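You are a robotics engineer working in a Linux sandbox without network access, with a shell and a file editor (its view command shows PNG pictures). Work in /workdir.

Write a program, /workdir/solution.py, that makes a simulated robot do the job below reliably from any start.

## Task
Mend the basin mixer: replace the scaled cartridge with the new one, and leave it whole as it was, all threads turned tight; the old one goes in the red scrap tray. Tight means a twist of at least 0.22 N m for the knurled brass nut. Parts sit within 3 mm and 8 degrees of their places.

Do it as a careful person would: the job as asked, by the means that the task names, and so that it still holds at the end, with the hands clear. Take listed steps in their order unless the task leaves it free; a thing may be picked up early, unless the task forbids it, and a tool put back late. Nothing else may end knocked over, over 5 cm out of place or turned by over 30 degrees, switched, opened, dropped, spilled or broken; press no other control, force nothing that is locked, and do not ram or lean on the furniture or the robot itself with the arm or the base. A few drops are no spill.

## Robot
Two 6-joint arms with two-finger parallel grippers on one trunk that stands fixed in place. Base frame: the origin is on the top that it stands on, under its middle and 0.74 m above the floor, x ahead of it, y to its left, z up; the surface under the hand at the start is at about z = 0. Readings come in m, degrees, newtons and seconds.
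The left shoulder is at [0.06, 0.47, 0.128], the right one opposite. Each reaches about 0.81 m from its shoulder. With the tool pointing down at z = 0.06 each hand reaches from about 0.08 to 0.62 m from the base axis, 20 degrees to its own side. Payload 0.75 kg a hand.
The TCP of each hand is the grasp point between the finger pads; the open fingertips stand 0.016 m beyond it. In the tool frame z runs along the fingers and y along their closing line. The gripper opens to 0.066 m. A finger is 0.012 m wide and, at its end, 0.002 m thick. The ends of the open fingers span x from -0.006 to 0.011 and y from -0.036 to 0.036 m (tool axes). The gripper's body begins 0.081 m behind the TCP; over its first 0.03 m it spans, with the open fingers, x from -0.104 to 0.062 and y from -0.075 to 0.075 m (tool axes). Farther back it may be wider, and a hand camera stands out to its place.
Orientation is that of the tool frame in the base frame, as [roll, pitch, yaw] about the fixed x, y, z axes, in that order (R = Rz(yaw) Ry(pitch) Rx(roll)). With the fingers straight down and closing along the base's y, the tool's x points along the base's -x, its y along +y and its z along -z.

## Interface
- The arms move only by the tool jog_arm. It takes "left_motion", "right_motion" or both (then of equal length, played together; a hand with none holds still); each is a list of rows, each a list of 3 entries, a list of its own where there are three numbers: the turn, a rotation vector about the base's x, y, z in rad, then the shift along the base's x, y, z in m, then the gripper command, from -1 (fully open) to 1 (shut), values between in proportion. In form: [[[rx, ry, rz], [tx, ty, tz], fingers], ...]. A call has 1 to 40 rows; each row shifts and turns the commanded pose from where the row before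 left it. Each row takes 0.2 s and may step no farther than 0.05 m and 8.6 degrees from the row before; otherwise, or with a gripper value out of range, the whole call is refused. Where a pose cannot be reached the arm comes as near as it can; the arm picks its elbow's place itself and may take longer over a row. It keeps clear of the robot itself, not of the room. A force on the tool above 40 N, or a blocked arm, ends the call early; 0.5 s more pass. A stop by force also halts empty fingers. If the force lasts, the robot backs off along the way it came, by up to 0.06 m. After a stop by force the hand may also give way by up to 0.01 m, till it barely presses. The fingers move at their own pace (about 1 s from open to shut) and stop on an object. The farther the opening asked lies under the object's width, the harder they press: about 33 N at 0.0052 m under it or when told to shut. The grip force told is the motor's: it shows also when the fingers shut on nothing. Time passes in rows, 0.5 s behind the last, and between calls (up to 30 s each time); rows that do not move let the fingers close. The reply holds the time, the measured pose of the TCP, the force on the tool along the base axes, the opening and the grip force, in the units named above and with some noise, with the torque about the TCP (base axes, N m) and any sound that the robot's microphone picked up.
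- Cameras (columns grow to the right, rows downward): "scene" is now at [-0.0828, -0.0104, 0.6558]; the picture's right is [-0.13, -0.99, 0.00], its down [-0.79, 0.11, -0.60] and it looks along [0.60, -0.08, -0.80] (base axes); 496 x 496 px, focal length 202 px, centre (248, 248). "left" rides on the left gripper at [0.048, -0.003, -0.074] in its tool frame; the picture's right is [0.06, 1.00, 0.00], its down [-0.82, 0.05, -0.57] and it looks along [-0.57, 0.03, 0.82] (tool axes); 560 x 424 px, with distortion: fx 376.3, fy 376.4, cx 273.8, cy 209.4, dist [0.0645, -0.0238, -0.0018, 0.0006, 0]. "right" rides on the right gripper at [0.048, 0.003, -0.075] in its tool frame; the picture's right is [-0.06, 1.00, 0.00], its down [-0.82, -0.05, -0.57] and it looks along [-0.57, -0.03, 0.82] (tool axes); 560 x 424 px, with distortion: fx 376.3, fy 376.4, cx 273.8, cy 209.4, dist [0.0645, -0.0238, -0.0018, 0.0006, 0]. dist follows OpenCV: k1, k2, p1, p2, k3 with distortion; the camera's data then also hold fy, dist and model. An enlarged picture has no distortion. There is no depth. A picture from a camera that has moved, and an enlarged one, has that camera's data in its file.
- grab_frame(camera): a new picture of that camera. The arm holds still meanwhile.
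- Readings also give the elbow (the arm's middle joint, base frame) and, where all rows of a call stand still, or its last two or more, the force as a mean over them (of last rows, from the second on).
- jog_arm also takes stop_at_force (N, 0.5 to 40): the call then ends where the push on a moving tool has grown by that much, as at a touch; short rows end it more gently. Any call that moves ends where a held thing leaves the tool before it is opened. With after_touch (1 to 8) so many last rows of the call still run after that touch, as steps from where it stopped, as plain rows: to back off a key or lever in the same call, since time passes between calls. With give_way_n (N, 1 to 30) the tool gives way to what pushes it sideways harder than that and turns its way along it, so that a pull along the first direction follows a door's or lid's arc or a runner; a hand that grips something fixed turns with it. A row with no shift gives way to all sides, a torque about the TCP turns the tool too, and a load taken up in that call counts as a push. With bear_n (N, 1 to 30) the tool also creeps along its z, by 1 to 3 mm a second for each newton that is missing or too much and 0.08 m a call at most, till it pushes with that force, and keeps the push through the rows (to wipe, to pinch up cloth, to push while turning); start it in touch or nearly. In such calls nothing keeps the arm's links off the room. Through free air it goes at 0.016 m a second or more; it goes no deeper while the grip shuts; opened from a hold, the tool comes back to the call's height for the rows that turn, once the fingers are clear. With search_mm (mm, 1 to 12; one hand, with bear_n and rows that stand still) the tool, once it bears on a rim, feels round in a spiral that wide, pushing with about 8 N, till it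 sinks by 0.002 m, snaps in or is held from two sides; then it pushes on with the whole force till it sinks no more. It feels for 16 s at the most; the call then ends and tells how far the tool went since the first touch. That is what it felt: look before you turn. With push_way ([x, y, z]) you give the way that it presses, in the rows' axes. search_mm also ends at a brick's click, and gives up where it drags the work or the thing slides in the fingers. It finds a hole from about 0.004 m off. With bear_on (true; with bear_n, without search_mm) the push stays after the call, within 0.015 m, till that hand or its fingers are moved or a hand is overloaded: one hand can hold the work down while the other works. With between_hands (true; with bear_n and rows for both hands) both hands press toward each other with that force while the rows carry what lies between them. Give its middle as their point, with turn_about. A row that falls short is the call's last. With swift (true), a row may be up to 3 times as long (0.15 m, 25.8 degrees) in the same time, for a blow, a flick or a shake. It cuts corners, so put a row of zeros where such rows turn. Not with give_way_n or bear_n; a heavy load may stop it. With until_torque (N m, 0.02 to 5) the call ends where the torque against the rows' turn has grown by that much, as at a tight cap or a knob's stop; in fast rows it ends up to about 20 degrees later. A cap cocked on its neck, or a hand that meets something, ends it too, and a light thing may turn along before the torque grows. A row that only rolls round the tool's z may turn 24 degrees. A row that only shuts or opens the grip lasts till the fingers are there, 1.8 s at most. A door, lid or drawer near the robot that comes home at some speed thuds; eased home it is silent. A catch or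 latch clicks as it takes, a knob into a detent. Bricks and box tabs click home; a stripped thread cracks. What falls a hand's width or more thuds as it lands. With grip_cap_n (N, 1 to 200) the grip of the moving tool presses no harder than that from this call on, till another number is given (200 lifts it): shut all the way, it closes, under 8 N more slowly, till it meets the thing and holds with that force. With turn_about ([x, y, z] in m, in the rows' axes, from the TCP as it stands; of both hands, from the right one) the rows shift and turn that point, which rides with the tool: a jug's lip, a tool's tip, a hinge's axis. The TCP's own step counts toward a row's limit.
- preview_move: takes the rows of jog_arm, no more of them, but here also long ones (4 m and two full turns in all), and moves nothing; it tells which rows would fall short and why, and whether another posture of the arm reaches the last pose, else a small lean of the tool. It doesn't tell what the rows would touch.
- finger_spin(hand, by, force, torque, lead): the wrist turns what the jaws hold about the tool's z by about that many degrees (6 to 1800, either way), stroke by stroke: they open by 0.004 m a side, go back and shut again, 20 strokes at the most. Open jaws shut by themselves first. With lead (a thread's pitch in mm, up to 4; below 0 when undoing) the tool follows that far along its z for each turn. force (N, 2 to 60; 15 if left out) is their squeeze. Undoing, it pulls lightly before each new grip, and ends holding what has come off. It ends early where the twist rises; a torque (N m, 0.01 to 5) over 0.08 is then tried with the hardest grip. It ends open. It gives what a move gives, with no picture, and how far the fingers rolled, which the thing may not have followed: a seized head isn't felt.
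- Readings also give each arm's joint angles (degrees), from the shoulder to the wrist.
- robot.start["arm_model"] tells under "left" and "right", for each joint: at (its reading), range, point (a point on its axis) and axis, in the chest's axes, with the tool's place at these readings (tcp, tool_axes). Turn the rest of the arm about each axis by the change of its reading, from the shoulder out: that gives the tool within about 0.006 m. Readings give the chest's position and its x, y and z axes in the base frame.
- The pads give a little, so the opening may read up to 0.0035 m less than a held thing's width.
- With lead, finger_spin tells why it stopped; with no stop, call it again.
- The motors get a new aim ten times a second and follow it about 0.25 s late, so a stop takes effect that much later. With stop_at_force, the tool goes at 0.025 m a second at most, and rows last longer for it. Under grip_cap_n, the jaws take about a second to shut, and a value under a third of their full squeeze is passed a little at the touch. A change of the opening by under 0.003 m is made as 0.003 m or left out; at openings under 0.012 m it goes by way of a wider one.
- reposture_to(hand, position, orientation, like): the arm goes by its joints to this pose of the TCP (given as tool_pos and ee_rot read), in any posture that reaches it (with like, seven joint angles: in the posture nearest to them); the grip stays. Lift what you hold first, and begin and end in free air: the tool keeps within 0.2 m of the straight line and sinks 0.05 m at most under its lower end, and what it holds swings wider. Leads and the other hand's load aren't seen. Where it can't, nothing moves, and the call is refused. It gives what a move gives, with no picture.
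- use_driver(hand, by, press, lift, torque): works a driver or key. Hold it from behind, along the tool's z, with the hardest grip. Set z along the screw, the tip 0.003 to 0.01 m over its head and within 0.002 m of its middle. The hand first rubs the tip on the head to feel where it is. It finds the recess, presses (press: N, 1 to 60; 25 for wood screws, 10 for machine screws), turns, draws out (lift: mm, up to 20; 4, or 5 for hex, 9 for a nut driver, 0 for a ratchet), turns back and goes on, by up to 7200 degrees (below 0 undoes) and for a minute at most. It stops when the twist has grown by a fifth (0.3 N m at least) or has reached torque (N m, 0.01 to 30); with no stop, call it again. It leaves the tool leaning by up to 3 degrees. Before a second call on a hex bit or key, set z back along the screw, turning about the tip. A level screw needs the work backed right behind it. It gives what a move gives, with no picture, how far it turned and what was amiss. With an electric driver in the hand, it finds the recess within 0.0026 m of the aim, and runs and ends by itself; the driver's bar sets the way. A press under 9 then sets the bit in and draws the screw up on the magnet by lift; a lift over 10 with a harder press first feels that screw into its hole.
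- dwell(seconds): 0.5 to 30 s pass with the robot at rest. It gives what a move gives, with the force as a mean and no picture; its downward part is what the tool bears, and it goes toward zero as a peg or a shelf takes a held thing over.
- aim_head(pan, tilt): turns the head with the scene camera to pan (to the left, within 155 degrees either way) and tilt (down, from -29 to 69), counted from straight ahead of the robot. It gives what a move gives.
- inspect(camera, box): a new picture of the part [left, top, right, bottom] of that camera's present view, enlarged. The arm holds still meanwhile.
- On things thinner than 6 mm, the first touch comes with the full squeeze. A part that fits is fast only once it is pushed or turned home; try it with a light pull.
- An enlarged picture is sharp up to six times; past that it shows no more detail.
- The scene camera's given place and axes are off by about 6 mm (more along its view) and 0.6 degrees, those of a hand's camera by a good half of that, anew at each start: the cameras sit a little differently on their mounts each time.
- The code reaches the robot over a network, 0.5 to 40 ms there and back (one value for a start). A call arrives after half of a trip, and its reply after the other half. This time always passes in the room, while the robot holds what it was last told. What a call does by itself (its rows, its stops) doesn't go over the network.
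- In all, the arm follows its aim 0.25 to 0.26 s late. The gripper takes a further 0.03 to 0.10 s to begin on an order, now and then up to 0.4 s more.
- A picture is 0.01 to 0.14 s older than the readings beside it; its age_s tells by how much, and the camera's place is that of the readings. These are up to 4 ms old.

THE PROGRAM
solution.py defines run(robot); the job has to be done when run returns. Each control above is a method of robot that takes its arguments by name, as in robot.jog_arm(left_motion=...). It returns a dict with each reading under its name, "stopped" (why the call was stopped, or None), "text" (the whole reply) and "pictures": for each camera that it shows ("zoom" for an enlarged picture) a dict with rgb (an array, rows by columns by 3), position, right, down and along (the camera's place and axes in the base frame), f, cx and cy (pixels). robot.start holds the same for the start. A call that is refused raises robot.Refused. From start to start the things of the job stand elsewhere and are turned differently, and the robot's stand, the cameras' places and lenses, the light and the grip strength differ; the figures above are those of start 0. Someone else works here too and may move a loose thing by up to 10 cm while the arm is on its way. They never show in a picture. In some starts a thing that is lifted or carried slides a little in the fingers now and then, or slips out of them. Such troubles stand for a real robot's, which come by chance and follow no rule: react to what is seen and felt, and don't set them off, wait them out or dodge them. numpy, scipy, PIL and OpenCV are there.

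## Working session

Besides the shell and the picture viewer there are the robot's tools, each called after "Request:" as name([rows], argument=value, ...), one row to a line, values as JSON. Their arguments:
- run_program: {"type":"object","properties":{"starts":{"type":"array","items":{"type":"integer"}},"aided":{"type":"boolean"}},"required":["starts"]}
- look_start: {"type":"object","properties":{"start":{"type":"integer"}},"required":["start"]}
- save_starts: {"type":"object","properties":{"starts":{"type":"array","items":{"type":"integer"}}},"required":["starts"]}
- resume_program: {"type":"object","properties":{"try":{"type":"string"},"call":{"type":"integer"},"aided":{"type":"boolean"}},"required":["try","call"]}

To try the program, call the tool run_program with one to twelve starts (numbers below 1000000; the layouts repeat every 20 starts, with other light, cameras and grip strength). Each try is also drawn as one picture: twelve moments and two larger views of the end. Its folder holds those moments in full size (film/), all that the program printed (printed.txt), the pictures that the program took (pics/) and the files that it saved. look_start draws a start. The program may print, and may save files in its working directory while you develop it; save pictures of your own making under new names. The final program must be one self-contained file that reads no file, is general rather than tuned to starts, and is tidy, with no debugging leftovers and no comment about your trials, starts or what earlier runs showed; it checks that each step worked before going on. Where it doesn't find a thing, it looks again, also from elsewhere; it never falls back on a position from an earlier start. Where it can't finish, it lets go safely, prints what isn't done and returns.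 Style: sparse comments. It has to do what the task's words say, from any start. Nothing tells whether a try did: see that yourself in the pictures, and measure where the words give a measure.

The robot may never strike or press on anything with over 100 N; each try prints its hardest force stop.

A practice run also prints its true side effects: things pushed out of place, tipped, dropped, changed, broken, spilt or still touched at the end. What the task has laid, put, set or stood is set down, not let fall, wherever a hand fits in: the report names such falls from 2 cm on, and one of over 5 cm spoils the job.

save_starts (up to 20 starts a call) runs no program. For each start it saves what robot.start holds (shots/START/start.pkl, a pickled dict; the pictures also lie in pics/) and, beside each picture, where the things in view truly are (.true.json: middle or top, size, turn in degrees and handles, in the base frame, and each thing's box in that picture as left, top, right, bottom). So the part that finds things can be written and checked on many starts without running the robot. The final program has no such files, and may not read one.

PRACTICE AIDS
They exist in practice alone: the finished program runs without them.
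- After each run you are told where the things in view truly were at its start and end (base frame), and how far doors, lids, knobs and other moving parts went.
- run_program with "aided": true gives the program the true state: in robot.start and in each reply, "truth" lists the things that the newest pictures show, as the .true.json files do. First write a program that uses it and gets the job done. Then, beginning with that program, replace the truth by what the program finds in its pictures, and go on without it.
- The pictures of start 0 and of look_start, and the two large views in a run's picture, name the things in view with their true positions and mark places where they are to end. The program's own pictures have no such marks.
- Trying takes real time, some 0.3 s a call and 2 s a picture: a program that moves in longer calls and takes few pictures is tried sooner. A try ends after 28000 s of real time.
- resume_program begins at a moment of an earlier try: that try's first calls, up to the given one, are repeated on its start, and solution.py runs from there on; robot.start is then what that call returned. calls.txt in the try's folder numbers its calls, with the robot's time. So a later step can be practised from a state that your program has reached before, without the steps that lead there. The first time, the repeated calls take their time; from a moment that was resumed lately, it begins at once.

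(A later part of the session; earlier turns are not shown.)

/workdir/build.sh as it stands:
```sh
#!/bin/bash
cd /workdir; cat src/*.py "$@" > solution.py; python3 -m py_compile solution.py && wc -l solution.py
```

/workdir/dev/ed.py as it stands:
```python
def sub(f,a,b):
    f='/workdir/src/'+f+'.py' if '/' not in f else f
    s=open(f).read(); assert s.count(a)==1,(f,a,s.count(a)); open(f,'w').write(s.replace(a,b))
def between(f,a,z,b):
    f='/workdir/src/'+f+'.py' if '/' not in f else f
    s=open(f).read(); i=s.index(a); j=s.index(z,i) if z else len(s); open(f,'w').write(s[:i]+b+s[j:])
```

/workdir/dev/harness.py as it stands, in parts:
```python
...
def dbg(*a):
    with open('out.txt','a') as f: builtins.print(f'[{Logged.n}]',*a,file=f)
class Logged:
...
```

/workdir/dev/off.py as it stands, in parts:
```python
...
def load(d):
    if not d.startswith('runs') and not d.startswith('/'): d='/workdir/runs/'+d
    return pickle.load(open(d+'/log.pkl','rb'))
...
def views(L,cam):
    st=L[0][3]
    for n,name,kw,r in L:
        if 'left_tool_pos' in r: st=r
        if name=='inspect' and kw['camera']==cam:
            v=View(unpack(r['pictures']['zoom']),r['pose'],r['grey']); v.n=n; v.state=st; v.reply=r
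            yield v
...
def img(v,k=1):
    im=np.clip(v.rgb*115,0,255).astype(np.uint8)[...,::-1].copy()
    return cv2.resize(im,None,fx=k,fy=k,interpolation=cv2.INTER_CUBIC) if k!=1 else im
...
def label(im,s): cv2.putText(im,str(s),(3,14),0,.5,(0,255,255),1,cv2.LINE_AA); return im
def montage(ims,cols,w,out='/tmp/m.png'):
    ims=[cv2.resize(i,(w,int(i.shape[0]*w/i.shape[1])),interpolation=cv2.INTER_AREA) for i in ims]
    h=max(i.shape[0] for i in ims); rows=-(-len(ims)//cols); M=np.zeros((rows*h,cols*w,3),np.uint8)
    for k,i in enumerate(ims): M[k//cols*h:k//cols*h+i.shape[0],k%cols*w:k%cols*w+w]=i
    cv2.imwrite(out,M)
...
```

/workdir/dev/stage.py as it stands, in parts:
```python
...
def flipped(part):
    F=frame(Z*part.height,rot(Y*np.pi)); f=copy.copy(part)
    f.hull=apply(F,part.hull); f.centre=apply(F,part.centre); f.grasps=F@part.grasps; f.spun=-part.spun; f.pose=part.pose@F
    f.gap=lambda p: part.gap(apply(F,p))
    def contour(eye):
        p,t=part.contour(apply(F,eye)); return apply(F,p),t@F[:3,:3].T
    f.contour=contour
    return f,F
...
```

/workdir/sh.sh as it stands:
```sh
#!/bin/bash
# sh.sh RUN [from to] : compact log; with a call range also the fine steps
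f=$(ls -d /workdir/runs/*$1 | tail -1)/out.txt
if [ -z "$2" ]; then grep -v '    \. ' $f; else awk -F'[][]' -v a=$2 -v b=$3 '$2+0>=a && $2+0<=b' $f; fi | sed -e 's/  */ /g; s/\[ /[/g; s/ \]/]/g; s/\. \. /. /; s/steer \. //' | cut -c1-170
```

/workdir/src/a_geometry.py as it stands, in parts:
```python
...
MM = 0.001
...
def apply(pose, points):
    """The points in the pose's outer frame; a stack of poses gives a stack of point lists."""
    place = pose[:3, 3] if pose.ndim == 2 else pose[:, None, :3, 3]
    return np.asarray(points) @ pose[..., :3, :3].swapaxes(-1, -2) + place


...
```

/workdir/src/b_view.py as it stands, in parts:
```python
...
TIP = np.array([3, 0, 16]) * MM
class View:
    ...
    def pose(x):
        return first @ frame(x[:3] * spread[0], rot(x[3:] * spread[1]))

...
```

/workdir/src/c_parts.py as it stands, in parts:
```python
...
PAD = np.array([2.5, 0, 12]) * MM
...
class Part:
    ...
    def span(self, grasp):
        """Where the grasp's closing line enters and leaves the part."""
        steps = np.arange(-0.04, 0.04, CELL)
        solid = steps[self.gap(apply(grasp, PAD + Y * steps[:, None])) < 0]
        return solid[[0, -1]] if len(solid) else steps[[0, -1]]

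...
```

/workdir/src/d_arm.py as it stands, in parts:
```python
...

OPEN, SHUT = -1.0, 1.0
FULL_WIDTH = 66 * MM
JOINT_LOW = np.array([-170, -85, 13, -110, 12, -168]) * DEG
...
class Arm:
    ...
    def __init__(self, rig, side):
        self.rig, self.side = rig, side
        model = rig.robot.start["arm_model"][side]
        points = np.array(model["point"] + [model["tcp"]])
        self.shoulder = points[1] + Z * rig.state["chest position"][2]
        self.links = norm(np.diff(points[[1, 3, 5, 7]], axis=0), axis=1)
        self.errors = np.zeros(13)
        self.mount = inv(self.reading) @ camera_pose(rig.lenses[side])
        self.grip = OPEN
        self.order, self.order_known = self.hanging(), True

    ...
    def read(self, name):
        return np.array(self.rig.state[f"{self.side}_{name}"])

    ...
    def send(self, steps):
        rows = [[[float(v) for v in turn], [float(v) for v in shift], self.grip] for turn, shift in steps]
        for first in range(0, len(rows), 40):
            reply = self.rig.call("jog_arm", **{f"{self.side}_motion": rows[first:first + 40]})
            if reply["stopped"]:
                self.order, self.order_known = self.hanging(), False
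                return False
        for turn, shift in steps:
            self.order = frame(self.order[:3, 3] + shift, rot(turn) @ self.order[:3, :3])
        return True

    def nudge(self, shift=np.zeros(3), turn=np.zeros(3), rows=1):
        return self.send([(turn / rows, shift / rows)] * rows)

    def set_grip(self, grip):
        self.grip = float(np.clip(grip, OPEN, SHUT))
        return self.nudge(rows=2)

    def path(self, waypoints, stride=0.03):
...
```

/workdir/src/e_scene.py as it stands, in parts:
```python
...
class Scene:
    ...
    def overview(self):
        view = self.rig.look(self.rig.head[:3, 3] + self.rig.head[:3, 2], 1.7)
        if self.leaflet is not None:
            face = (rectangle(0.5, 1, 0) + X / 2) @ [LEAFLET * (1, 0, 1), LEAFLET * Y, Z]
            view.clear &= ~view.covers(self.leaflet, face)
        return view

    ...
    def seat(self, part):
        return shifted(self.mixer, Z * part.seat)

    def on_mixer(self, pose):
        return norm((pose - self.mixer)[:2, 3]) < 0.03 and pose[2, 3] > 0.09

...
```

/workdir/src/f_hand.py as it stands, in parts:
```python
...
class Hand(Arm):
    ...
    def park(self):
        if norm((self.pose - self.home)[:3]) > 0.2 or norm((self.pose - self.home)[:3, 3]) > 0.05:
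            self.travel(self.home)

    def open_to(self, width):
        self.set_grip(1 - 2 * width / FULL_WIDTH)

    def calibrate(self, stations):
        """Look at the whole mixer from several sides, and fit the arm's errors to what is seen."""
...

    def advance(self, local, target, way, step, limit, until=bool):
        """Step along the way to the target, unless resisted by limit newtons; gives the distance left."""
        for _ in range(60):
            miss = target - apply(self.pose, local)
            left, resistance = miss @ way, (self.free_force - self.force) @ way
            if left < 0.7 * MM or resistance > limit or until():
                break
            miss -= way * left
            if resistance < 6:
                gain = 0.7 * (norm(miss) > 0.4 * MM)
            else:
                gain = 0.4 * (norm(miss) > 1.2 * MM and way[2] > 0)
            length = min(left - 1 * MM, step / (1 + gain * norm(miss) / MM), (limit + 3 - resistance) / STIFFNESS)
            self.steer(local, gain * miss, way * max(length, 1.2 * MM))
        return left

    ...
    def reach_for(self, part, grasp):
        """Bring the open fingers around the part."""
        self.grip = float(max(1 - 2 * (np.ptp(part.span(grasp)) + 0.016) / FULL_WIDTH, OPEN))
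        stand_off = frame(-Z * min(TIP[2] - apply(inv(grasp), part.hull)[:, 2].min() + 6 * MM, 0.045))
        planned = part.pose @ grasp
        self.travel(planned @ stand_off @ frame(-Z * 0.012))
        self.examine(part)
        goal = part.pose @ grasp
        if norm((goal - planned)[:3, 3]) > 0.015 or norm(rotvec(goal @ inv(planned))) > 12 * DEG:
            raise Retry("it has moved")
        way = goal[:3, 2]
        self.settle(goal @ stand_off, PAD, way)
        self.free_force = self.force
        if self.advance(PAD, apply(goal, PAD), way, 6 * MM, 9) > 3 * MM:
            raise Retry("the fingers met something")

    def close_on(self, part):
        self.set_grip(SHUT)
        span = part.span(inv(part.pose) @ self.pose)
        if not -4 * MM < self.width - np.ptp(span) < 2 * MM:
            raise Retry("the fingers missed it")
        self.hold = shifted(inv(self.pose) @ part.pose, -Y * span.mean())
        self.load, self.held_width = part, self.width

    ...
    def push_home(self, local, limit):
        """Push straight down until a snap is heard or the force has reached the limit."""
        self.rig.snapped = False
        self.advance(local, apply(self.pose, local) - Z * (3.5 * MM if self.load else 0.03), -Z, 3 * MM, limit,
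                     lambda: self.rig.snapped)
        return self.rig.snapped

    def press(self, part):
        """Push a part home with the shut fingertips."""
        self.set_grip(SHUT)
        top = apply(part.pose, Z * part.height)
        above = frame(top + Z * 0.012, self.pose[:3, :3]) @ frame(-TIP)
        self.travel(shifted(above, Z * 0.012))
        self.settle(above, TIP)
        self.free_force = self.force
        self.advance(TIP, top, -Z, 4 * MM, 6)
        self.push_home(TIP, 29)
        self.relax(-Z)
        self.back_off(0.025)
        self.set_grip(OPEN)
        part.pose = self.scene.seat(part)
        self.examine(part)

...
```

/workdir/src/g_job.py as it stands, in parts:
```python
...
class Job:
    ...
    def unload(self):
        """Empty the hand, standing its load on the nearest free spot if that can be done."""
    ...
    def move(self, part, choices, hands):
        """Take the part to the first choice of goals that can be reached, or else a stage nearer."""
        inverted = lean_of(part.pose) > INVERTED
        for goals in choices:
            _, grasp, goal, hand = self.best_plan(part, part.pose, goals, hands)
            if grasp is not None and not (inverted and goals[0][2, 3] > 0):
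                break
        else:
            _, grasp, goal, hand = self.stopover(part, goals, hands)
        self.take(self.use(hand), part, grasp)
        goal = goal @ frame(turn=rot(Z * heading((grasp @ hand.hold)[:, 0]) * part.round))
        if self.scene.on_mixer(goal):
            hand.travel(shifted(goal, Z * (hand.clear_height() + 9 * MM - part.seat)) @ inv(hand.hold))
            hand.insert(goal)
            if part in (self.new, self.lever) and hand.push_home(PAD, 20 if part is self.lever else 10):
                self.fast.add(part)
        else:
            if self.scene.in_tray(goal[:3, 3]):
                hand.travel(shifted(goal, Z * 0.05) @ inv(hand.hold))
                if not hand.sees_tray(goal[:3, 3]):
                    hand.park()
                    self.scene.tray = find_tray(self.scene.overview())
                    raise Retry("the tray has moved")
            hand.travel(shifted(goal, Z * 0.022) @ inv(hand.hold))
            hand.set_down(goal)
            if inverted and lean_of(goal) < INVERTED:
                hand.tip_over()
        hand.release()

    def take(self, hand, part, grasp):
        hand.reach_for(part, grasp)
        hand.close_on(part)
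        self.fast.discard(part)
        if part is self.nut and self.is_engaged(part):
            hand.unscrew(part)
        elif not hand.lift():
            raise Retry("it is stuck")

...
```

View /workdir/runs/023_start194/film.png

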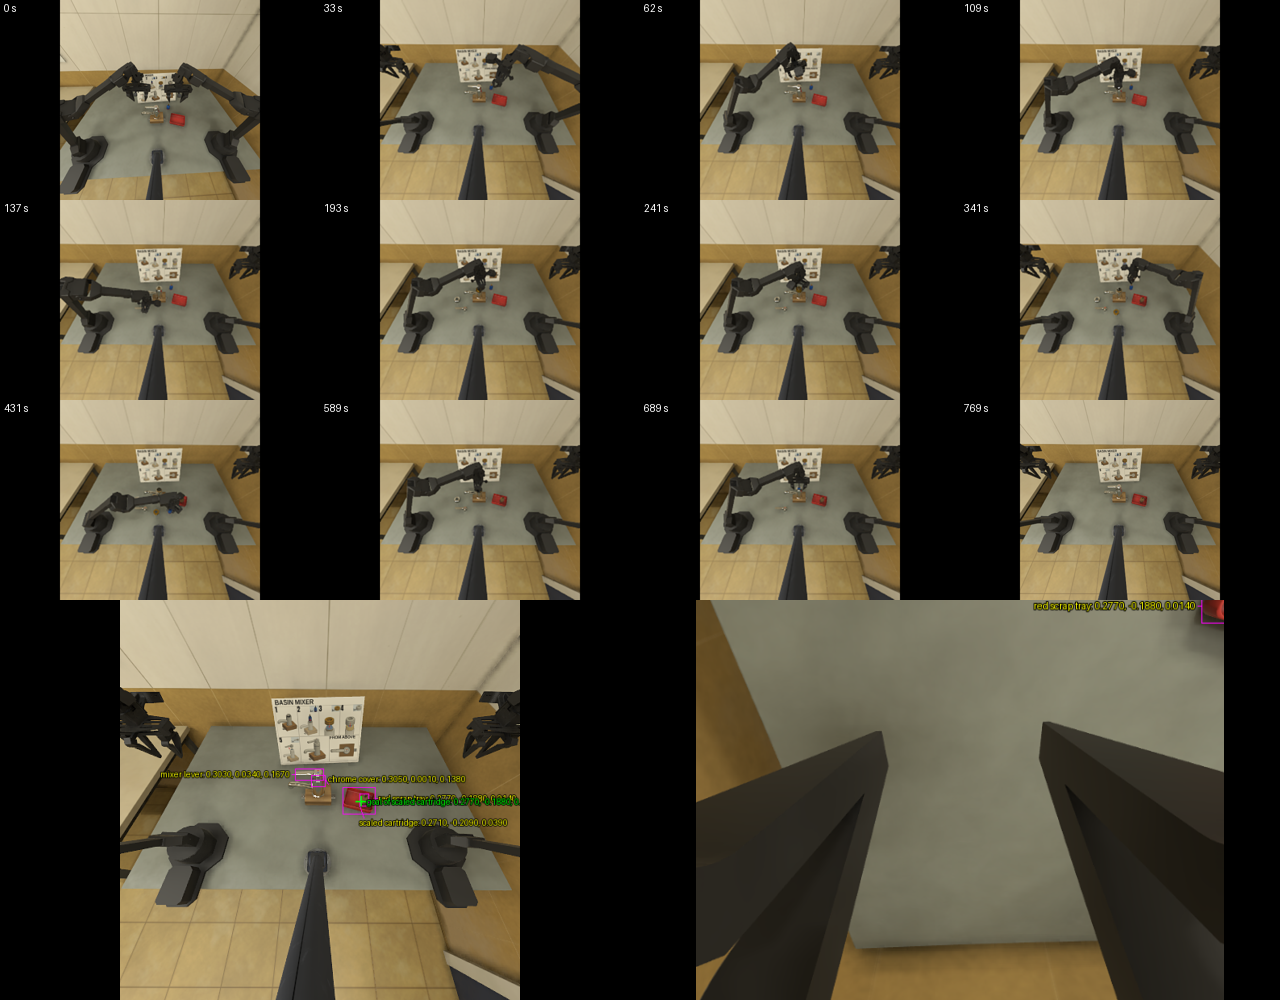

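```bash
cd /workdir; ./sh.sh 023_start194 288 297;  ./sh.sh 023_start194 305 320; ./sh.sh 023_start194 590 640 | cut -c1-150
```

```text
[288] examine q=0.97 [161.3 -91. -0.7] lean 0.1 yaw -0.2 TRUE c=[161.6 -91.4 35.] foot=0.0 tilt=0 yaw=13.0 
[290] miss=[0.9 0.2 0.] step=0.0 at=[161.2 -91. 78.8] F=[-1.2 4.7 0.3] w=41.0 
[290] settle F=[-1.2 4.7 0.3] Tz=0.01 w=41.0 pad=[161.2 -91. 78.8] tilt=0.5 
[291] miss=[0. 0. -0.] step=6.0 at=[161.5 -91.3 73.3] F=[0.2 -2.8 0.7] w=41.0 
[292] miss=[-0.2 0.3 -0.] step=4.6 at=[161.1 -89.9 61.1] F=[1.3 -6.3 0.1] w=41.0 
[293] miss=[0.1 -0.7 0.] step=3.5 at=[161. -90.5 60.5] F=[-0.9 1.2 0.1] w=41.0 
[294] miss=[0.1 -0.3 0.] step=4.6 at=[161.4 -91.4 56.2] F=[-0.3 -5.1 0.8] w=41.0 
[295] miss=[-0.1 0.4 -0.] step=4.3 at=[160.8 -90.1 47.6] F=[1.7 -8.8 -0.4] w=41.0 
[296] miss=[0.3 -0.5 0.] step=3.7 at=[160.7 -89.3 41.4] F=[1. -10.4 1.8] w=41.0 
[296] advance left=-0.9 limit=9 F=[1. -10.4 1.8] Tz=-0.01 w=41.0 pad=[160.7 -89.3 41.4] tilt=0.8 
[297] ! close_on Retry the fingers missed it
[297] PRINT The new cartridge: the fingers missed it; trying again.
[297] relax F=[2. -11.3 0.9] Tz=0.02 w=33.4 pad=[160.5 -88.5 37.8] tilt=0.8 
[305] examine q=0.96 [163.5 -85.3 -1.] lean 0.0 yaw -0.0 TRUE c=[163.6 -85.4 35.] foot=0.0 tilt=0 yaw=1.0 
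[307] miss=[2.1 0.3 0.] step=0.0 at=[162.8 -85.6 79.7] F=[-1.8 9.9 -1.8] w=41.0 
[308] miss=[0.6 0.3 0.] step=0.0 at=[164.1 -85.4 78.7] F=[0.5 -3.5 1.7] w=41.0 
[309] miss=[-0.7 0.1 -0.] step=0.0 at=[163.7 -85. 76.5] F=[-0.4 0. 0.] w=41.0 
[309] settle F=[-0.4 0. 0.] Tz=-0.01 w=41.0 pad=[163.7 -85. 76.5] tilt=0.3 
[310] miss=[-0.2 -0.3 -0.] step=4.5 at=[164.3 -86.4 76.2] F=[-0.1 -1.7 1.9] w=41.0 
[311] miss=[-0.6 0.7 -0.] step=3.1 at=[163.9 -85.2 71.8] F=[-1.7 10. -0.9] w=41.0 
[312] miss=[-0.3 -0.1 -0.] step=4.5 at=[164. -85.2 66.1] F=[1.2 -4.1 1.6] w=41.0 
[313] miss=[-0.4 -0.1 -0.] step=4.3 at=[163.9 -84.2 57.8] F=[0.5 -7. 1.4] w=41.0 
[314] miss=[-0.3 -0.8 -0.] step=3.2 at=[163. -84.1 49.8] F=[1.9 -9.5 0.1] w=41.0 
[315] miss=[0.3 -0.8 0.] step=3.2 at=[163.3 -85. 49.] F=[1. -5.6 -0.5] w=41.0 
[316] miss=[0. -0. 0.] step=6.0 at=[163.2 -85.4 44.3] F=[0.6 -6.4 0.9] w=41.0 
[317] miss=[0. 0. 0.] step=1.3 at=[163.6 -85.7 43.6] F=[0.9 -6.9 1.1] w=41.0 
[318] miss=[-0.1 0.3 -0.] step=1.2 at=[163.6 -85.8 43.5] F=[0.9 -7.3 0.6] w=41.0 
[319] miss=[-0.1 0.4 -0.] step=1.2 at=[163. -83.9 36.7] F=[2.2 -8. 1.1] w=41.0 
[319] advance left=-5.3 limit=9 F=[2.2 -8. 1.1] Tz=-0.01 w=41.0 pad=[163. -83.9 36.7] tilt=0.8 
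[320] ! close_on Retry the fingers missed it
[320] PRINT The new cartridge: the fingers missed it; trying again.
[320] relax F=[-0.4 2.9 -0.6] Tz=0.01 w=33.6 pad=[162.5 -83.8 36.8] tilt=0.8 
[591] miss=[0.9 0.1 0.] step=0.0 at=[304.9 8.3 186.5] F=[-3.2 5.9 -3.6] w=37.0 
[592] miss=[0.9 0.1 0.] step=0.0 at=[306. 8.9 186.7] F=[-2.3 2.9 -1.6] w=37.0 
[592] settle F=[-2.3 2.9 -1.6] Tz=0.0 w=37.0 pad=[306.1 10. 194.3] tilt=4.4 load=[306. 8.9 186.7] lean 0.0 yaw 0.0 
[593] miss=[-0.2 -0.4 0.] step=5.1 at=[307.1 7.3 178.9] F=[1.5 -4.3 2.] w=37.0 
[594] miss=[-1. 0.7 0.] step=1.2 at=[307. 7.4 178.8] F=[-1.7 3.2 -1.6] w=37.0 
[595] miss=[-0.9 0.7 0.] step=1.2 at=[305.4 8.1 175.3] F=[-0.6 0.6 -1.] w=37.0 
[595] advance left=-2.7 limit=8 F=[-0.6 0.6 -1.] Tz=-0.02 w=37.0 pad=[305.5 9.1 183.] tilt=3.9 load=[305.4 8.1 175.3] lean 0.7 yaw -0.0 
[596] miss=[0.3 0.2 0.] step=2.2 at=[305.2 8.5 171.9] F=[1.7 -6.4 2.] w=37.0 
[597] miss=[0.4 -0. 0.] step=2.2 at=[305.5 8.6 165.9] F=[4.8 -7.1 1.8] w=37.0 
[598] miss=[0. -0. 0.] step=3.0 at=[305.4 8.8 161.2] F=[4.3 -8.8 1.6] w=37.0 
[599] miss=[0.2 -0.3 0.] step=2.2 at=[305.9 8.7 158.7] F=[4.1 -8.1 0.3] w=37.0 
[600] miss=[-0. -0. 0.] step=3.0 at=[305.9 8.2 156.8] F=[3.7 -7.7 1.8] w=37.0 
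[601] miss=[-0. 0. 0.] step=3.0 at=[305.7 8. 154.1] F=[3.8 -7.9 4.] w=37.0 
[602] miss=[0. 0. 0.] step=3.0 at=[305.8 7.9 154.] F=[3.9 -7.7 5.3] w=37.0 
[602] advance left=5.0 limit=6 F=[3.9 -7.7 5.3] Tz=0.0 w=37.0 pad=[305.9 8.9 161.7] tilt=3.6 load=[305.8 7.9 154.] lean 1.0 yaw 0.1 
[603] miss=[0. 0. 0.] step=2.5 at=[305.7 9.3 161.6] F=[3.5 -4.7 3.7] w=37.0 
[604] miss=[0.2 -0.3 0.] step=2.3 at=[305.8 9.3 161.6] F=[3.5 -7.4 7.8] w=37.0 
[605] miss=[0. -0. 0.] step=2.4 at=[305.9 9.1 161.6] F=[2.6 -6.3 9.1] w=37.0 
[606] miss=[0. -0. 0.] step=2.3 at=[306. 8.9 161.5] F=[3.2 -5. 10.1] w=37.0 
[607] miss=[-0. -0. 0.] step=2.3 at=[306.1 8.9 161.5] F=[1.8 -4.3 11.1] w=37.0 
[608] miss=[-0. 0. 0.] step=2.3 at=[306.1 8.9 161.4] F=[0.7 -1.5 11.5] w=37.0 
[609] miss=[-0. 0. 0.] step=2.2 at=[306. 8.8 161.4] F=[2.2 -3.6 14.1] w=37.0 
[610] miss=[-0. 0. 0.] step=2.2 at=[306. 8.8 161.4] F=[0.4 -1.9 14.3] w=37.0 
[611] miss=[-0. 0. 0.] step=2.2 at=[306.1 8.8 161.3] F=[1.1 -0.5 16.2] w=37.0 
[612] miss=[-0. 0. 0.] step=2.0 at=[306. 8.7 161.2] F=[1.7 -2.5 17.4] w=37.0 
[613] miss=[-0. 0. 0.] step=2.0 at=[306. 8.7 161.1] F=[0.6 -1.3 17.7] w=37.0 
[614] miss=[-0. 0. 0.] step=1.9 at=[306. 8.7 161.1] F=[0.7 -1.5 17.4] w=37.0 
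[615] miss=[-0. 0. 0.] step=1.9 at=[306.2 8.6 160.9] F=[-0.5 -0.5 19.2] w=37.0 
[615] advance left=2.7 limit=20 F=[-0.5 -0.5 19.2] Tz=0.01 w=37.0 pad=[306.2 8.6 160.9] tilt=6.4 load=[306.3 7.3 153.2] lean 2.2 yaw 0.3 
[615] push_home False 
[617] relax F=[-1.2 2.6 -0.1] Tz=0.0 w=37.0 pad=[305.6 9.5 161.2] tilt=5.1 
[619] back_off F=[-4.4 6.8 -2.5] Tz=-0.01 w=53.0 pad=[305.5 13.3 198.2] tilt=4.2 
[621] examine q=0.98 [306. 7.7 154.7] lean 3.7 yaw 0.7 TRUE c=[305.8 43.4 167.] foot=0.15 tilt=3 yaw=-89.0 
[621] > press lever
[623] travel F=[-4. 7.3 -2.9] Tz=-0.01 w=0.0 pad=[305.9 10.3 209.1] tilt=4.1 
[625] miss=[-1.1 1.9 0.] step=0.0 at=[306.1 9.1 181.6] F=[4.8 -9.3 3.4] w=0.0 
[625] settle F=[4.8 -9.3 3.4] Tz=0.0 w=0.0 pad=[306.2 8.8 185.6] tilt=3.3 
[625] advance left=-0.0 limit=6 F=[4.8 -9.3 3.4] Tz=0.0 w=0.0 pad=[306.2 8.8 185.6] tilt=3.3 
[626] miss=[0. 0. 0.] step=3.0 at=[305.6 10.3 181.3] F=[5.7 -10.7 4.8] w=0.0 
[627] miss=[0.4 -0.8 0.] step=1.6 at=[305.4 10.2 181.3] F=[2.1 -3.9 0.9] w=0.0 
[628] miss=[0.5 -0.8 0.] step=1.5 at=[306.2 9. 180.9] F=[4.4 -8. 5.8] w=0.0 
[629] miss=[-0. 0. 0.] step=3.0 at=[306.2 9. 180.9] F=[3.5 -7.4 7.5] w=0.0 
[630] miss=[-0. 0. 0.] step=3.0 at=[306.2 9. 180.9] F=[3.8 -7.4 9.6] w=0.0 
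[631] miss=[-0. 0. 0.] step=3.0 at=[306.1 8.9 180.8] F=[3.7 -5.6 10.8] w=0.0 
[632] miss=[0. 0. 0.] step=3.0 at=[306.2 8.9 180.9] F=[3.1 -4.3 12.1] w=0.0 
[633] miss=[-0. 0. 0.] step=3.0 at=[306. 9.1 180.8] F=[3.7 -4.8 14.2] w=0.0 
[634] miss=[0. -0. 0.] step=3.0 at=[306. 9.1 180.9] F=[2.8 -3. 15.3] w=0.0 
[635] miss=[0. 0. 0.] step=3.0 at=[306. 9.3 180.7] F=[3.3 -3.3 15.8] w=0.0 
[636] miss=[0. -0. 0.] step=3.0 at=[306.2 9.5 180.6] F=[1.7 -2.5 19.3] w=0.0 
[637] HEARD snap
[637] miss=[-0. -0. 0.] step=3.0 at=[306.9 10. 180.] F=[0.5 -0.8 18.8] w=0.0 
[637] advance left=28.4 limit=29 F=[0.5 -0.8 18.8] Tz=-0.04 w=0.0 pad=[306.9 9.9 184.] tilt=6.2 
[637] push_home True 
[639] relax F=[-2.7 4.3 2.9] Tz=0.0 w=0.0 pad=[305.9 9.7 183.9] tilt=5.3 
[640] back_off F=[-3.6 6.3 -3.4] Tz=0.0 w=0.0 pad=[304.4 12.6 201.] tilt=4.2 
```

```bash
cd /workdir && cat > /tmp/e.py <<'E'
exec(open('/workdir/dev/ed.py').read())
sub('f_hand','''    def open_to(self, width):
        self.set_grip(1 - 2 * width / FULL_WIDTH)

''','')
sub('d_arm','''    def set_grip(self, grip):
        self.grip = float(np.clip(grip, OPEN, SHUT))
        return self.nudge(rows=2)
''','''    def open_to(self, opening):
        self.opening = opening
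        self.nudge(rows=2)
''')
sub('d_arm','''OPEN, SHUT = -1.0, 1.0
''','')
sub('d_arm','self.grip = OPEN\n','self.opening = FULL_WIDTH\n')
sub('d_arm','''        rows = [[[float(v) for v in turn], [float(v) for v in shift], self.grip] for turn, shift in steps]
''','''        grip = float(max(1 - 2 * self.opening / FULL_WIDTH, -1))
        rows = [[[float(v) for v in turn], [float(v) for v in shift], grip] for turn, shift in steps]
''')
s=open('/workdir/src/f_hand.py').read()
s=s.replace('self.set_grip(SHUT)','self.open_to(0)').replace('self.set_grip(OPEN)','self.open_to(FULL_WIDTH)')
open('/workdir/src/f_hand.py','w').write(s)
sub('f_hand','''        self.grip = float(max(1 - 2 * (np.ptp(part.span(grasp)) + 0.016) / FULL_WIDTH, OPEN))
''','''        self.opening = np.ptp(part.span(grasp)) + 0.016
''')
sub('f_hand','''        if self.advance(PAD, apply(goal, PAD), way, 6 * MM, 9) > 3 * MM:
''','''        self.advance(PAD, apply(goal, PAD) - way * 6 * MM, way, 6 * MM, 9, slack=2.5 * MM)
        self.opening -= 9 * MM
        if self.advance(PAD, apply(goal, PAD), way, 6 * MM, 9) > 3 * MM:
''')
sub('f_hand','def advance(self, local, target, way, step, limit, until=bool):','def advance(self, local, target, way, step, limit, until=bool, slack=0.7 * MM):')
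sub('f_hand','if left < 0.7 * MM or resistance','if left < slack or resistance')
sub('f_hand','''        self.rig.snapped = False
''','')
sub('f_hand','self.push_home(TIP, 29)','self.push_home(TIP, 32)')
sub('g_job','''        if self.scene.on_mixer(goal):
''','''        if self.scene.on_mixer(goal):
            self.rig.snapped = False
''')
E
python3 /tmp/e.py; grep -n "grip\b\|set_grip\|OPEN\|SHUT" src/*.py dev/fake*.py dev/trace.py; grep -h "HEARD" runs/02[0-3]*/out.txt | awk '{$1="";print}' | sort | uniq -c
./sh.sh 022_start174 | awk -F'[][]' '$2+0>=500' | cut -c1-150 | head -40
```

```text
src/d_arm.py:151:        grip = float(max(1 - 2 * self.opening / FULL_WIDTH, -1))
src/d_arm.py:152:        rows = [[[float(v) for v in turn], [float(v) for v in shift], grip] for turn, shift in steps]
src/f_hand.py:357:    def regrip(self, nut, sense):
src/f_hand.py:376:            self.regrip(nut, -1)
src/f_hand.py:388:            self.regrip(nut, 1)
     19  HEARD pop
      8  HEARD snap
      1  HEARD thud
[503] settle F=[-0.8 1.7 0.3] Tz=-0.03 w=46.8 pad=[159.8 61.3 13.5] tilt=0.9 load=[160.1 59.4 7.] lean 0.6 yaw -38.7 
[506] advance left=-1.2 limit=10 F=[-1.3 3. 0.6] Tz=-0.02 w=46.8 pad=[159.2 62.2 9.3] tilt=0.6 load=[159.5 60.4 2.8] lean 0.4 yaw -38.7 
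[509] advance left=7.9 limit=4.5 F=[0.3 -0.8 6.2] Tz=0.03 w=46.8 pad=[160. 61. 6.4] tilt=1.0 load=[160.4 59.2 -0.1] lean 0.4 yaw -38.5 
[511] relax F=[0. -0.1 0.5] Tz=-0.03 w=46.8 pad=[159.7 62.9 6.2] tilt=0.9 
[513] back_off F=[0.6 -0.4 -2.6] Tz=-0.03 w=62.6 pad=[158.1 67.3 26.9] tilt=1.5 
[515] examine q=0.98 [159.9 61.8 -0.1] lean 0.6 yaw -38.5 TRUE c=[159.2 61.1 9.] foot=0.0 tilt=0 yaw=-146.0 
[515] STAGE flip nut
[515] stopover 31.3 [160. 79.9 22.8] lean 85.0 yaw -18.0 cpu 5.8
[515] > reach_for left nut at [159.9 61.6 16.9] lean 179.4 yaw 141.5 pitch 125 q=[-100. 35. 110. 78. 54. -136.]
[517] travel F=[0. 0.7 1.8] Tz=-0.03 w=62.6 pad=[126.8 77.5 37.4] tilt=54.7 
[519] examine q=0.99 [160.3 61.3 16.9] lean 179.9 yaw 141.5 TRUE c=[159.2 61.1 9.] foot=0.0 tilt=0 yaw=-146.0 
[523] settle F=[0.4 1.3 0.7] Tz=-0.09 w=62.6 pad=[135.2 72.2 27.3] tilt=55.2 
[531] advance left=-0.1 limit=9 F=[0.3 2.5 1.7] Tz=0.13 w=62.6 pad=[160.3 61.3 8.2] tilt=55.3 
[532] close_on F=[-0.1 2.7 1.6] Tz=0.01 w=46.5 pad=[160.1 61.2 7.9] tilt=55.3 load=[160.2 61.1 16.9] lean 179.9 yaw 141.5 
[536] advance left=0.5 limit=32 F=[0.3 -1.9 -4.3] Tz=-0.09 w=46.2 pad=[159.6 61.6 19.4] tilt=55.0 load=[159.7 61.4 28.4] lean 179.4 yaw 141.2 
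[536] lift F=[0.3 -1.9 -4.3] Tz=-0.09 w=46.2 pad=[159.6 61.6 19.4] tilt=55.0 load=[159.7 61.4 28.4] lean 179.4 yaw 141.2 
[539] travel F=[0.8 -0.9 1.] Tz=-0.02 w=46.2 pad=[162.6 89.9 49.6] tilt=38.8 load=[162.6 80.9 48.8] lean 85.8 yaw -15.7 
[539] > set_down [160. 79.9 22.8] lean 85.0 yaw -19.1
[541] feel q=0.97 hold=[-4.9 0.2 8.3] [162.8 81.9 47.7] lean 83.6 yaw -22.6 TRUE c=[162.1 89.1 50.] foot=0.016 tilt=94 yaw=-178.0 
[542] settle F=[1.5 -0.9 1.9] Tz=0.04 w=46.2 pad=[159.5 87.6 34.8] tilt=37.8 load=[159.6 79.4 33.2] lean 84.7 yaw -19.8 
[544] advance left=0.1 limit=10 F=[-0.2 -1.4 1.] Tz=0.01 w=46.2 pad=[159.5 88.5 28.5] tilt=38.0 load=[159.6 80.4 26.8] lean 84.5 yaw -20.7 
[548] advance left=7.1 limit=4.5 F=[-1.5 1.5 8.9] Tz=0.06 w=46.2 pad=[159.6 88. 23.4] tilt=37.7 load=[159.8 79.8 21.8] lean 84.8 yaw -19.8 
[549] tip_over F=[1. -2.2 15.5] Tz=0.11 w=44.0 pad=[161.9 58.5 5.8] tilt=37.2 load=[162.1 59.4 -2.1] lean 0.0 yaw -75.8 
[550] relax F=[0.2 2.4 0.9] Tz=0.0 w=43.7 pad=[161. 60.1 7.3] tilt=37.8 
[552] back_off F=[-1.7 7.8 0.5] Tz=0.0 w=59.5 pad=[159.8 36.5 38.7] tilt=37.8 
[554] examine q=0.97 [161.8 42.9 -0.9] lean 1.8 yaw -75.9 TRUE c=[161.2 42.1 9.] foot=0.0 tilt=180 yaw=-127.0 cpu 1.1
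[555] travel F=[-1.4 -1.1 -1.5] Tz=-0.01 w=59.5 pad=[276. 472. 289.] tilt=0.2 
[556] tray [276.6 -185.4 -0.] lean 0.0 yaw -106.4
[557] search [157. 40. 0.] q=0.99 [160.6 42.3 0.4] lean 3.1 yaw 0.0 TRUE c=[161.2 42.1 9.] foot=0.0 tilt=180 yaw=-127.0 
[557] find nut [160.6 42.3 0.4] lean 3.1 yaw 0.0 TRUE c=[161.2 42.1 9.] foot=0.0 tilt=180 yaw=-127.0 
[557] STAGE done
[557] > repeat =========== fit nut
[557] PRINT The mixer is mended.
[557] cpu 192.9 wall 880
```

```bash
cd /workdir && cat > /tmp/e.py <<'E'
exec(open('/workdir/dev/ed.py').read())
sub('g_job','''            self.rig.snapped = False
''','')
sub('g_job','''        self.fast.discard(part)
''','''        self.fast.discard(part)
        self.rig.snapped = False
''')
E
python3 /tmp/e.py; for r in 161 165 174; do echo == $r; grep -E "\] (examine|search|find) " runs/022_start$r/out.txt | grep TRUE | sed -e 's/  */ /g' | awk '{n=$1; k=$2; match($0,/q=[0-9.]+/); q=substr($0,RSTART,RLENGTH); match($0,/lean [0-9.]+/); l=substr($0,RSTART,RLENGTH); match($0,/tilt=[0-9]+/); t=substr($0,RSTART,RLENGTH); printf "%s%s %s %s %s; ", n,substr(k,1,1),q,l,t}'; echo; done
cat > dev/a22.py <<'E'
# raw pictures: a22.py cols w run:n,n
exec(open('/workdir/dev/off.py').read())
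ims=[]
for arg in sys.argv[3:]:
    run,ns=arg.split(':'); ns=[int(n) for n in ns.split(',')]
    L=load(run)
    for v in sorted([v for c in('left','right','scene') for v in views(L,c) if v.n in ns],key=lambda v:v.n): ims.append(label(img(v),f'{run[-3:]} {v.n} {v.size}'))
montage(ims,int(sys.argv[1]),int(sys.argv[2]))
E
python3 dev/a22.py 3 560 022_start174:515,554,557
```

```text
== 161
[49]s q=0.96 lean 0.2 tilt=0; [49]f  lean 0.2 tilt=0; [52]e q=0.94 lean 0.6 tilt=0; [95]e q=0.97 lean 0.2 tilt=0; [98]e q=0.96 lean 179.7 tilt=0; [144]e q=0.91 lean 2.5 tilt=178; [148]s q=0.89 lean 177.8 tilt=178; [148]f  lean 177.8 tilt=178; [152]e q=0.90 lean 177.7 tilt=178; [189]e q=0.90 lean 0.3 tilt=0; [193]e q=0.95 lean 0.2 tilt=0; [242]e q=0.94 lean 90.6 tilt=90; [245]s q=0.60 lean 13.3 tilt=90; [246]s q=0.41 lean 92.1 tilt=90; [249]s q=0.62 lean 165.8 tilt=90; [249]s q=0.93 lean 70.0 tilt=90; [249]f  lean 70.0 tilt=90; 
== 165
[52]s q=0.95 lean 0.3 tilt=0; [52]f  lean 0.3 tilt=0; [55]e q=0.95 lean 0.2 tilt=0; [87]e q=0.97 lean 0.1 tilt=0; [90]e q=0.95 lean 179.7 tilt=0; [127]e q=0.88 lean 2.3 tilt=178; [131]s q=0.93 lean 177.2 tilt=178; [131]f  lean 177.2 tilt=178; [135]e q=0.89 lean 178.2 tilt=178; [179]e q=0.93 lean 12.1 tilt=12; [182]e q=0.97 lean 12.3 tilt=12; [240]e q=0.95 lean 0.2 tilt=0; [245]s q=0.82 lean 4.3 tilt=0; [245]f  lean 4.3 tilt=0; [248]e q=0.66 lean 2.0 tilt=0; [306]s q=0.64 lean 2.1 tilt=0; [309]s q=0.73 lean 104.0 tilt=0; [309]s q=0.73 lean 74.8 tilt=0; [312]s q=0.94 lean 106.3 tilt=0; [312]f  lean 106.3 tilt=0; [316]s q=0.64 lean 104.7 tilt=0; [319]s q=0.76 lean 104.0 tilt=0; [319]s q=0.74 lean 74.8 tilt=0; [322]s q=0.92 lean 73.5 tilt=0; [322]f  lean 73.5 tilt=0; 
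== 174
[52]s q=0.92 lean 0.3 tilt=0; [52]f  lean 0.3 tilt=0; [55]e q=0.95 lean 0.3 tilt=0; [84]e q=0.98 lean 0.2 tilt=0; [88]e q=0.96 lean 178.5 tilt=0; [145]s q=0.82 lean 87.9 tilt=90; [145]f  lean 87.9 tilt=90; [148]e q=0.46 lean 87.9 tilt=90; [192]e q=0.95 lean 1.0 tilt=0; [198]s q=0.94 lean 4.0 tilt=0; [198]f  lean 4.0 tilt=0; [201]e q=0.93 lean 1.4 tilt=0; [237]e q=0.86 lean 0.1 tilt=0; [240]e q=0.97 lean 180.0 tilt=0; [284]e q=0.91 lean 90.2 tilt=90; [288]s q=0.88 lean 90.7 tilt=90; [288]f  lean 90.7 tilt=90; [292]e q=0.94 lean 90.4 tilt=90; [338]e q=0.95 lean 0.5 tilt=0; [341]e q=0.95 lean 0.2 tilt=0; [387]s q=0.90 lean 178.6 tilt=180; [387]f  lean 178.6 tilt=180; [390]e q=0.89 lean 179.3 tilt=180; [434]e q=0.92 lean 0.3 tilt=0; [438]e q=1.00 lean 0.7 tilt=0; [515]e q=0.98 lean 0.6 tilt=0; [519]e q=0.99 lean 179.9 tilt=0; [554]e q=0.97 lean 1.8 tilt=180; [557]s q=0.99 lean 3.1 tilt=180; [557]f  lean 3.1 tilt=180; 
```

View /tmp/m.png

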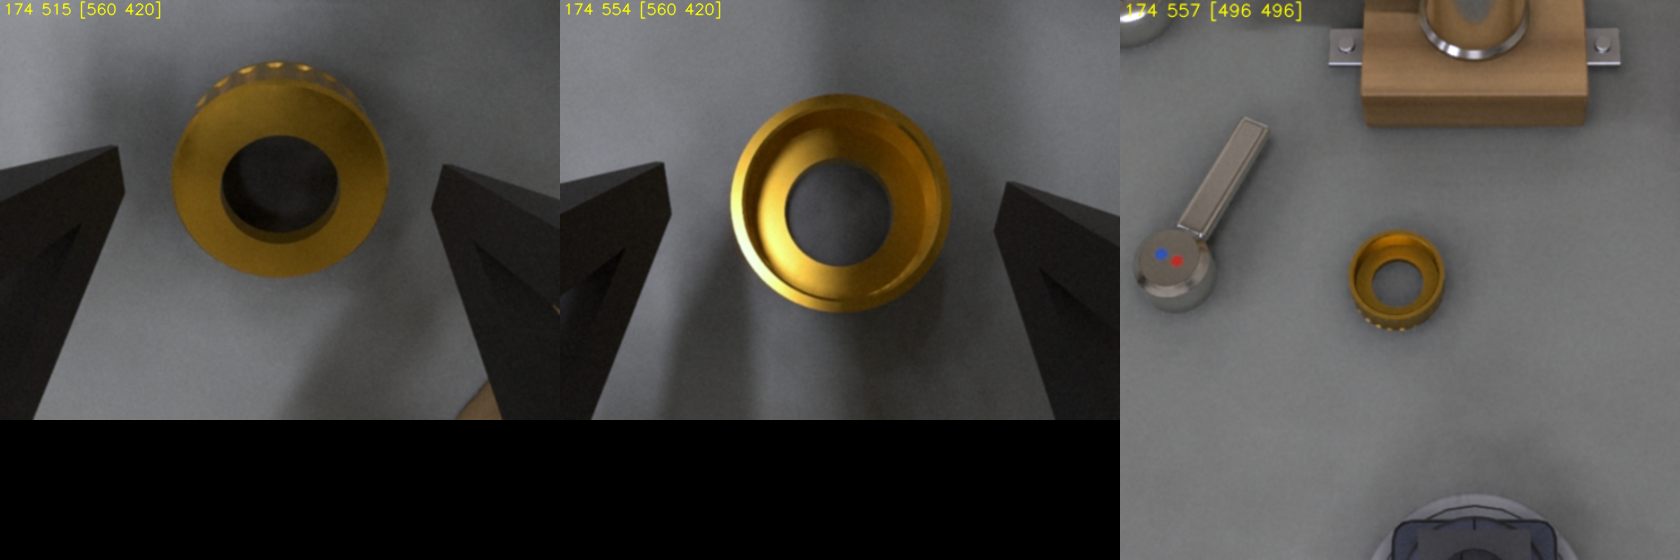

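```bash
cd /workdir && cat > dev/stage2.py <<'E'
# ---- dataset: parts placed carefully in several attitudes, seen by head and hand
def snap(job,tag):
    parts=[p for p in job.scene.parts if p.pose is not None and (not job.scene.on_mixer(p.pose) or p is job.old)]
    for look in (job.peer,job.rig.look):
        if look==job.rig.look: job.hand.park(); job.scene.overview()
        for p in parts:
            if p is job.new and look==job.peer: continue
            v=look(p.middle,.16); Logged.log[v.n][3]['sample']=(tag,p.name,{q.name:q.pose for q in job.scene.parts},job.scene.mixer,job.scene.tray,job.scene.shoulders); Logged.log[v.n][3]['clear']=np.packbits(v.clear)
def flip(job,part):
    f,F=flipped(part); parts=job.scene.parts; job.scene.parts=[f if p is part else p for p in parts]
    dbg('STAGE flip',part.name)
    try: job.move(f,[[job.scene.seat(f)]],[job.fitter])
    except (Retry,Failed) as e: dbg('STAGE failed',e); job.unload()
    job.scene.parts=parts; part.pose=f.pose@F
def steps(s):
    yield 'prep',s.prepare
    for part in (s.lever,s.cover,s.nut):
        yield 'off',partial(s.repeat,s.lay_aside,s.is_off,part)
    yield 'snap',partial(snap,s,'up')
    for part in (s.lever,s.cover,s.nut):
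        yield 'flip',partial(flip,s,part)
    yield 'snap',partial(snap,s,'down')
Job.steps=steps
E
./build.sh dev/harness.py dev/trace.py dev/stage.py dev/stage2.py; python3 -u dev/fake.py 14 2>&1 | tail -3
```

```text
1798 solution.py
14 [6, 8] 371 1361 4s R:lev(0.32,0.01)t5r-30 R:cov(0.32,-0.01)t0r-15 R:nut(0.32,-0.01)t0r0 R:old(0.32,-0.01)t0r15 R:new(0.42,-0.12)t0r-1 R:nut(0.13,-0.24)t0r28 R:nut(0.32,-0.01)t0r-0 R:cov(0.19,0.03)t0r0 R:lev(0.16,-0.12)t5r-20
```

Request:
run_program(starts=[200,202,205,208,211,216], aided=true)

```text
start 200: the program ran to its end; ended at 101 s after 65 calls; force stops 0; side effects: none; picture: runs/024_start200/film.png
truly, at the start (base frame, m): new cartridge middle [0.222, 0.197, 0.035], turned 33.0 degrees; chrome cover middle [0.305, 0.1, 0.138], turned -90.0 degrees; mixer lever middle [0.305, 0.135, 0.167], turned -90.0 degrees; red scrap tray top [0.325, -0.084, 0.004], turned 122.0 degrees; mixer leaflet middle [0.592, 0.207, 0.133], turned -75.0 degrees
truly, at the end (base frame, m): new cartridge middle [0.222, 0.197, 0.035], turned 33.0 degrees; chrome cover middle [0.305, 0.1, 0.138], turned -90.0 degrees; mixer lever middle [0.305, 0.135, 0.167], turned -90.0 degrees; red scrap tray top [0.325, -0.084, 0.004], turned 122.0 degrees; red scrap tray middle [0.325, -0.084, 0.014], turned 122.0 degrees; mixer leaflet middle [0.592, 0.207, 0.133], turned -75.0 degrees
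EXC 
    ~~~~~~~~~~~~^^^^^^^^^^^^^^^^^^^^^^^^^^^^^^^^^^^^^^^^^^^^^^^^^^^^^^^^^^^^^^^^^^^^^^
  File "solution.py", line 1712, in g
    if show: dbg(name,show(s,r,*a,**k),f'cpu {t:.1f}' if t>1 else '')
                      ~~~~^^^^^^^^^^^^
TypeError: <lambda>() got an unexpected keyword argument 'slack'

start 202: the program ran to its end; ended at 107 s after 63 calls; force stops 0; side effects: none; picture: runs/024_start202/film.png
truly, at the start (base frame, m): new cartridge middle [0.141, -0.145, 0.035], turned -60.0 degrees; chrome cover middle [0.305, 0.05, 0.138], turned -90.0 degrees; mixer lever middle [0.305, 0.084, 0.167], turned -90.0 degrees; red scrap tray top [0.37, -0.125, 0.004], turned 111.0 degrees; red scrap tray middle [0.37, -0.125, 0.014], turned 111.0 degrees; mixer leaflet middle [0.605, -0.032, 0.133], turned -79.0 degrees
truly, at the end (base frame, m): new cartridge middle [0.141, -0.145, 0.035], turned -60.0 degrees; chrome cover middle [0.305, 0.05, 0.138], turned -90.0 degrees; mixer lever middle [0.305, 0.084, 0.167], turned -90.0 degrees; red scrap tray top [0.37, -0.125, 0.004], turned 111.0 degrees; red scrap tray middle [0.37, -0.125, 0.014], turned 111.0 degrees; mixer leaflet middle [0.605, -0.032, 0.133], turned -79.0 degrees
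EXC 
    ~~~~~~~~~~~~^^^^^^^^^^^^^^^^^^^^^^^^^^^^^^^^^^^^^^^^^^^^^^^^^^^^^^^^^^^^^^^^^^^^^^
  File "solution.py", line 1712, in g
    if show: dbg(name,show(s,r,*a,**k),f'cpu {t:.1f}' if t>1 else '')
                      ~~~~^^^^^^^^^^^^
TypeError: <lambda>() got an unexpected keyword argument 'slack'

start 205: the program ran to its end; ended at 104 s after 63 calls; force stops 0; side effects: none; picture: runs/024_start205/film.png
truly, at the start (base frame, m): new cartridge middle [0.238, -0.097, 0.035], turned -151.0 degrees; chrome cover middle [0.305, 0.1, 0.138], turned -90.0 degrees; mixer lever middle [0.305, 0.134, 0.167], turned -90.0 degrees; red scrap tray top [0.429, -0.086, 0.004], turned -7.0 degrees; red scrap tray middle [0.429, -0.086, 0.014], turned -7.0 degrees; mixer leaflet middle [0.629, 0.199, 0.133], turned -89.0 degrees
truly, at the end (base frame, m): new cartridge middle [0.238, -0.097, 0.035], turned -151.0 degrees; chrome cover middle [0.305, 0.1, 0.138], turned -90.0 degrees; mixer lever middle [0.305, 0.134, 0.167], turned -90.0 degrees; red scrap tray top [0.429, -0.086, 0.004], turned -7.0 degrees; red scrap tray middle [0.429, -0.086, 0.014], turned -7.0 degrees; mixer leaflet middle [0.629, 0.199, 0.133], turned -89.0 degrees
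EXC 
    ~~~~~~~~~~~~^^^^^^^^^^^^^^^^^^^^^^^^^^^^^^^^^^^^^^^^^^^^^^^^^^^^^^^^^^^^^^^^^^^^^^
  File "solution.py", line 1712, in g
    if show: dbg(name,show(s,r,*a,**k),f'cpu {t:.1f}' if t>1 else '')
                      ~~~~^^^^^^^^^^^^
TypeError: <lambda>() got an unexpected keyword argument 'slack'

start 208: the program ran to its end; ended at 35 s after 24 calls; force stops 0; side effects: none; picture: runs/024_start208/film.png
truly, at the start (base frame, m): new cartridge middle [0.133, 0.015, 0.035], turned -48.0 degrees; chrome cover middle [0.155, 0.15, 0.138], turned -90.0 degrees; mixer lever middle [0.155, 0.185, 0.167], turned -90.0 degrees; red scrap tray top [0.198, -0.118, 0.004], turned -80.0 degrees; mixer leaflet middle [0.472, 0.07, 0.133], turned -84.0 degrees
truly, at the end (base frame, m): new cartridge middle [0.133, 0.015, 0.035], turned -48.0 degrees; chrome cover middle [0.155, 0.15, 0.138], turned -90.0 degrees; mixer lever middle [0.155, 0.185, 0.167], turned -90.0 degrees; red scrap tray top [0.198, -0.118, 0.004], turned -80.0 degrees
Stopped: a hand's camera did not make out the mixer. Not done: prep; off; off; off; snap; flip; flip; flip; snap.

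start 211: the program ran to its end; ended at 93 s after 62 calls; force stops 0; side effects: none; picture: runs/024_start211/film.png
truly, at the start (base frame, m): new cartridge middle [0.21, -0.139, 0.035], turned -61.0 degrees; chrome cover middle [0.305, 0.15, 0.138], turned -90.0 degrees; mixer lever middle [0.305, 0.185, 0.167], turned -90.0 degrees; red scrap tray top [0.474, -0.111, 0.004], turned -64.0 degrees; mixer leaflet middle [0.63, 0.25, 0.133], turned -76.0 degrees
truly, at the end (base frame, m): new cartridge middle [0.21, -0.139, 0.035], turned -61.0 degrees; chrome cover middle [0.305, 0.15, 0.138], turned -90.0 degrees; mixer lever middle [0.305, 0.185, 0.167], turned -90.0 degrees; red scrap tray top [0.474, -0.111, 0.004], turned -64.0 degrees; mixer leaflet middle [0.63, 0.25, 0.133], turned -76.0 degrees; red scrap tray middle [0.474, -0.111, 0.014], turned -64.0 degrees
EXC 
    ~~~~~~~~~~~~^^^^^^^^^^^^^^^^^^^^^^^^^^^^^^^^^^^^^^^^^^^^^^^^^^^^^^^^^^^^^^^^^^^^^^
  File "solution.py", line 1712, in g
    if show: dbg(name,show(s,r,*a,**k),f'cpu {t:.1f}' if t>1 else '')
                      ~~~~^^^^^^^^^^^^
TypeError: <lambda>() got an unexpected keyword argument 'slack'

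start 216: the program ran to its end; ended at 105 s after 61 calls; force stops 0; side effects: none; picture: runs/024_start216/film.png
truly, at the start (base frame, m): new cartridge middle [0.214, -0.142, 0.035], turned -88.0 degrees; chrome cover middle [0.255, 0.05, 0.138], turned -90.0 degrees; mixer lever middle [0.255, 0.084, 0.167], turned -90.0 degrees; red scrap tray top [0.341, -0.215, 0.004], turned -80.0 degrees; red scrap tray middle [0.341, -0.215, 0.014], turned -80.0 degrees; mixer leaflet middle [0.573, -0.075, 0.133], turned -81.0 degrees
truly, at the end (base frame, m): new cartridge middle [0.214, -0.142, 0.035], turned -88.0 degrees; chrome cover middle [0.255, 0.05, 0.138], turned -90.0 degrees; mixer lever middle [0.255, 0.084, 0.167], turned -90.0 degrees; red scrap tray top [0.341, -0.215, 0.004], turned -80.0 degrees; red scrap tray middle [0.341, -0.215, 0.014], turned -80.0 degrees; mixer leaflet middle [0.573, -0.075, 0.133], turned -81.0 degrees
EXC 
    ~~~~~~~~~~~~^^^^^^^^^^^^^^^^^^^^^^^^^^^^^^^^^^^^^^^^^^^^^^^^^^^^^^^^^^^^^^^^^^^^^^
  File "solution.py", line 1712, in g
    if show: dbg(name,show(s,r,*a,**k),f'cpu {t:.1f}' if t>1 else '')
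                      ~~~~^^^^^^^^^^^^
TypeError: <lambda>() got an unexpected keyword argument 'slack'
```

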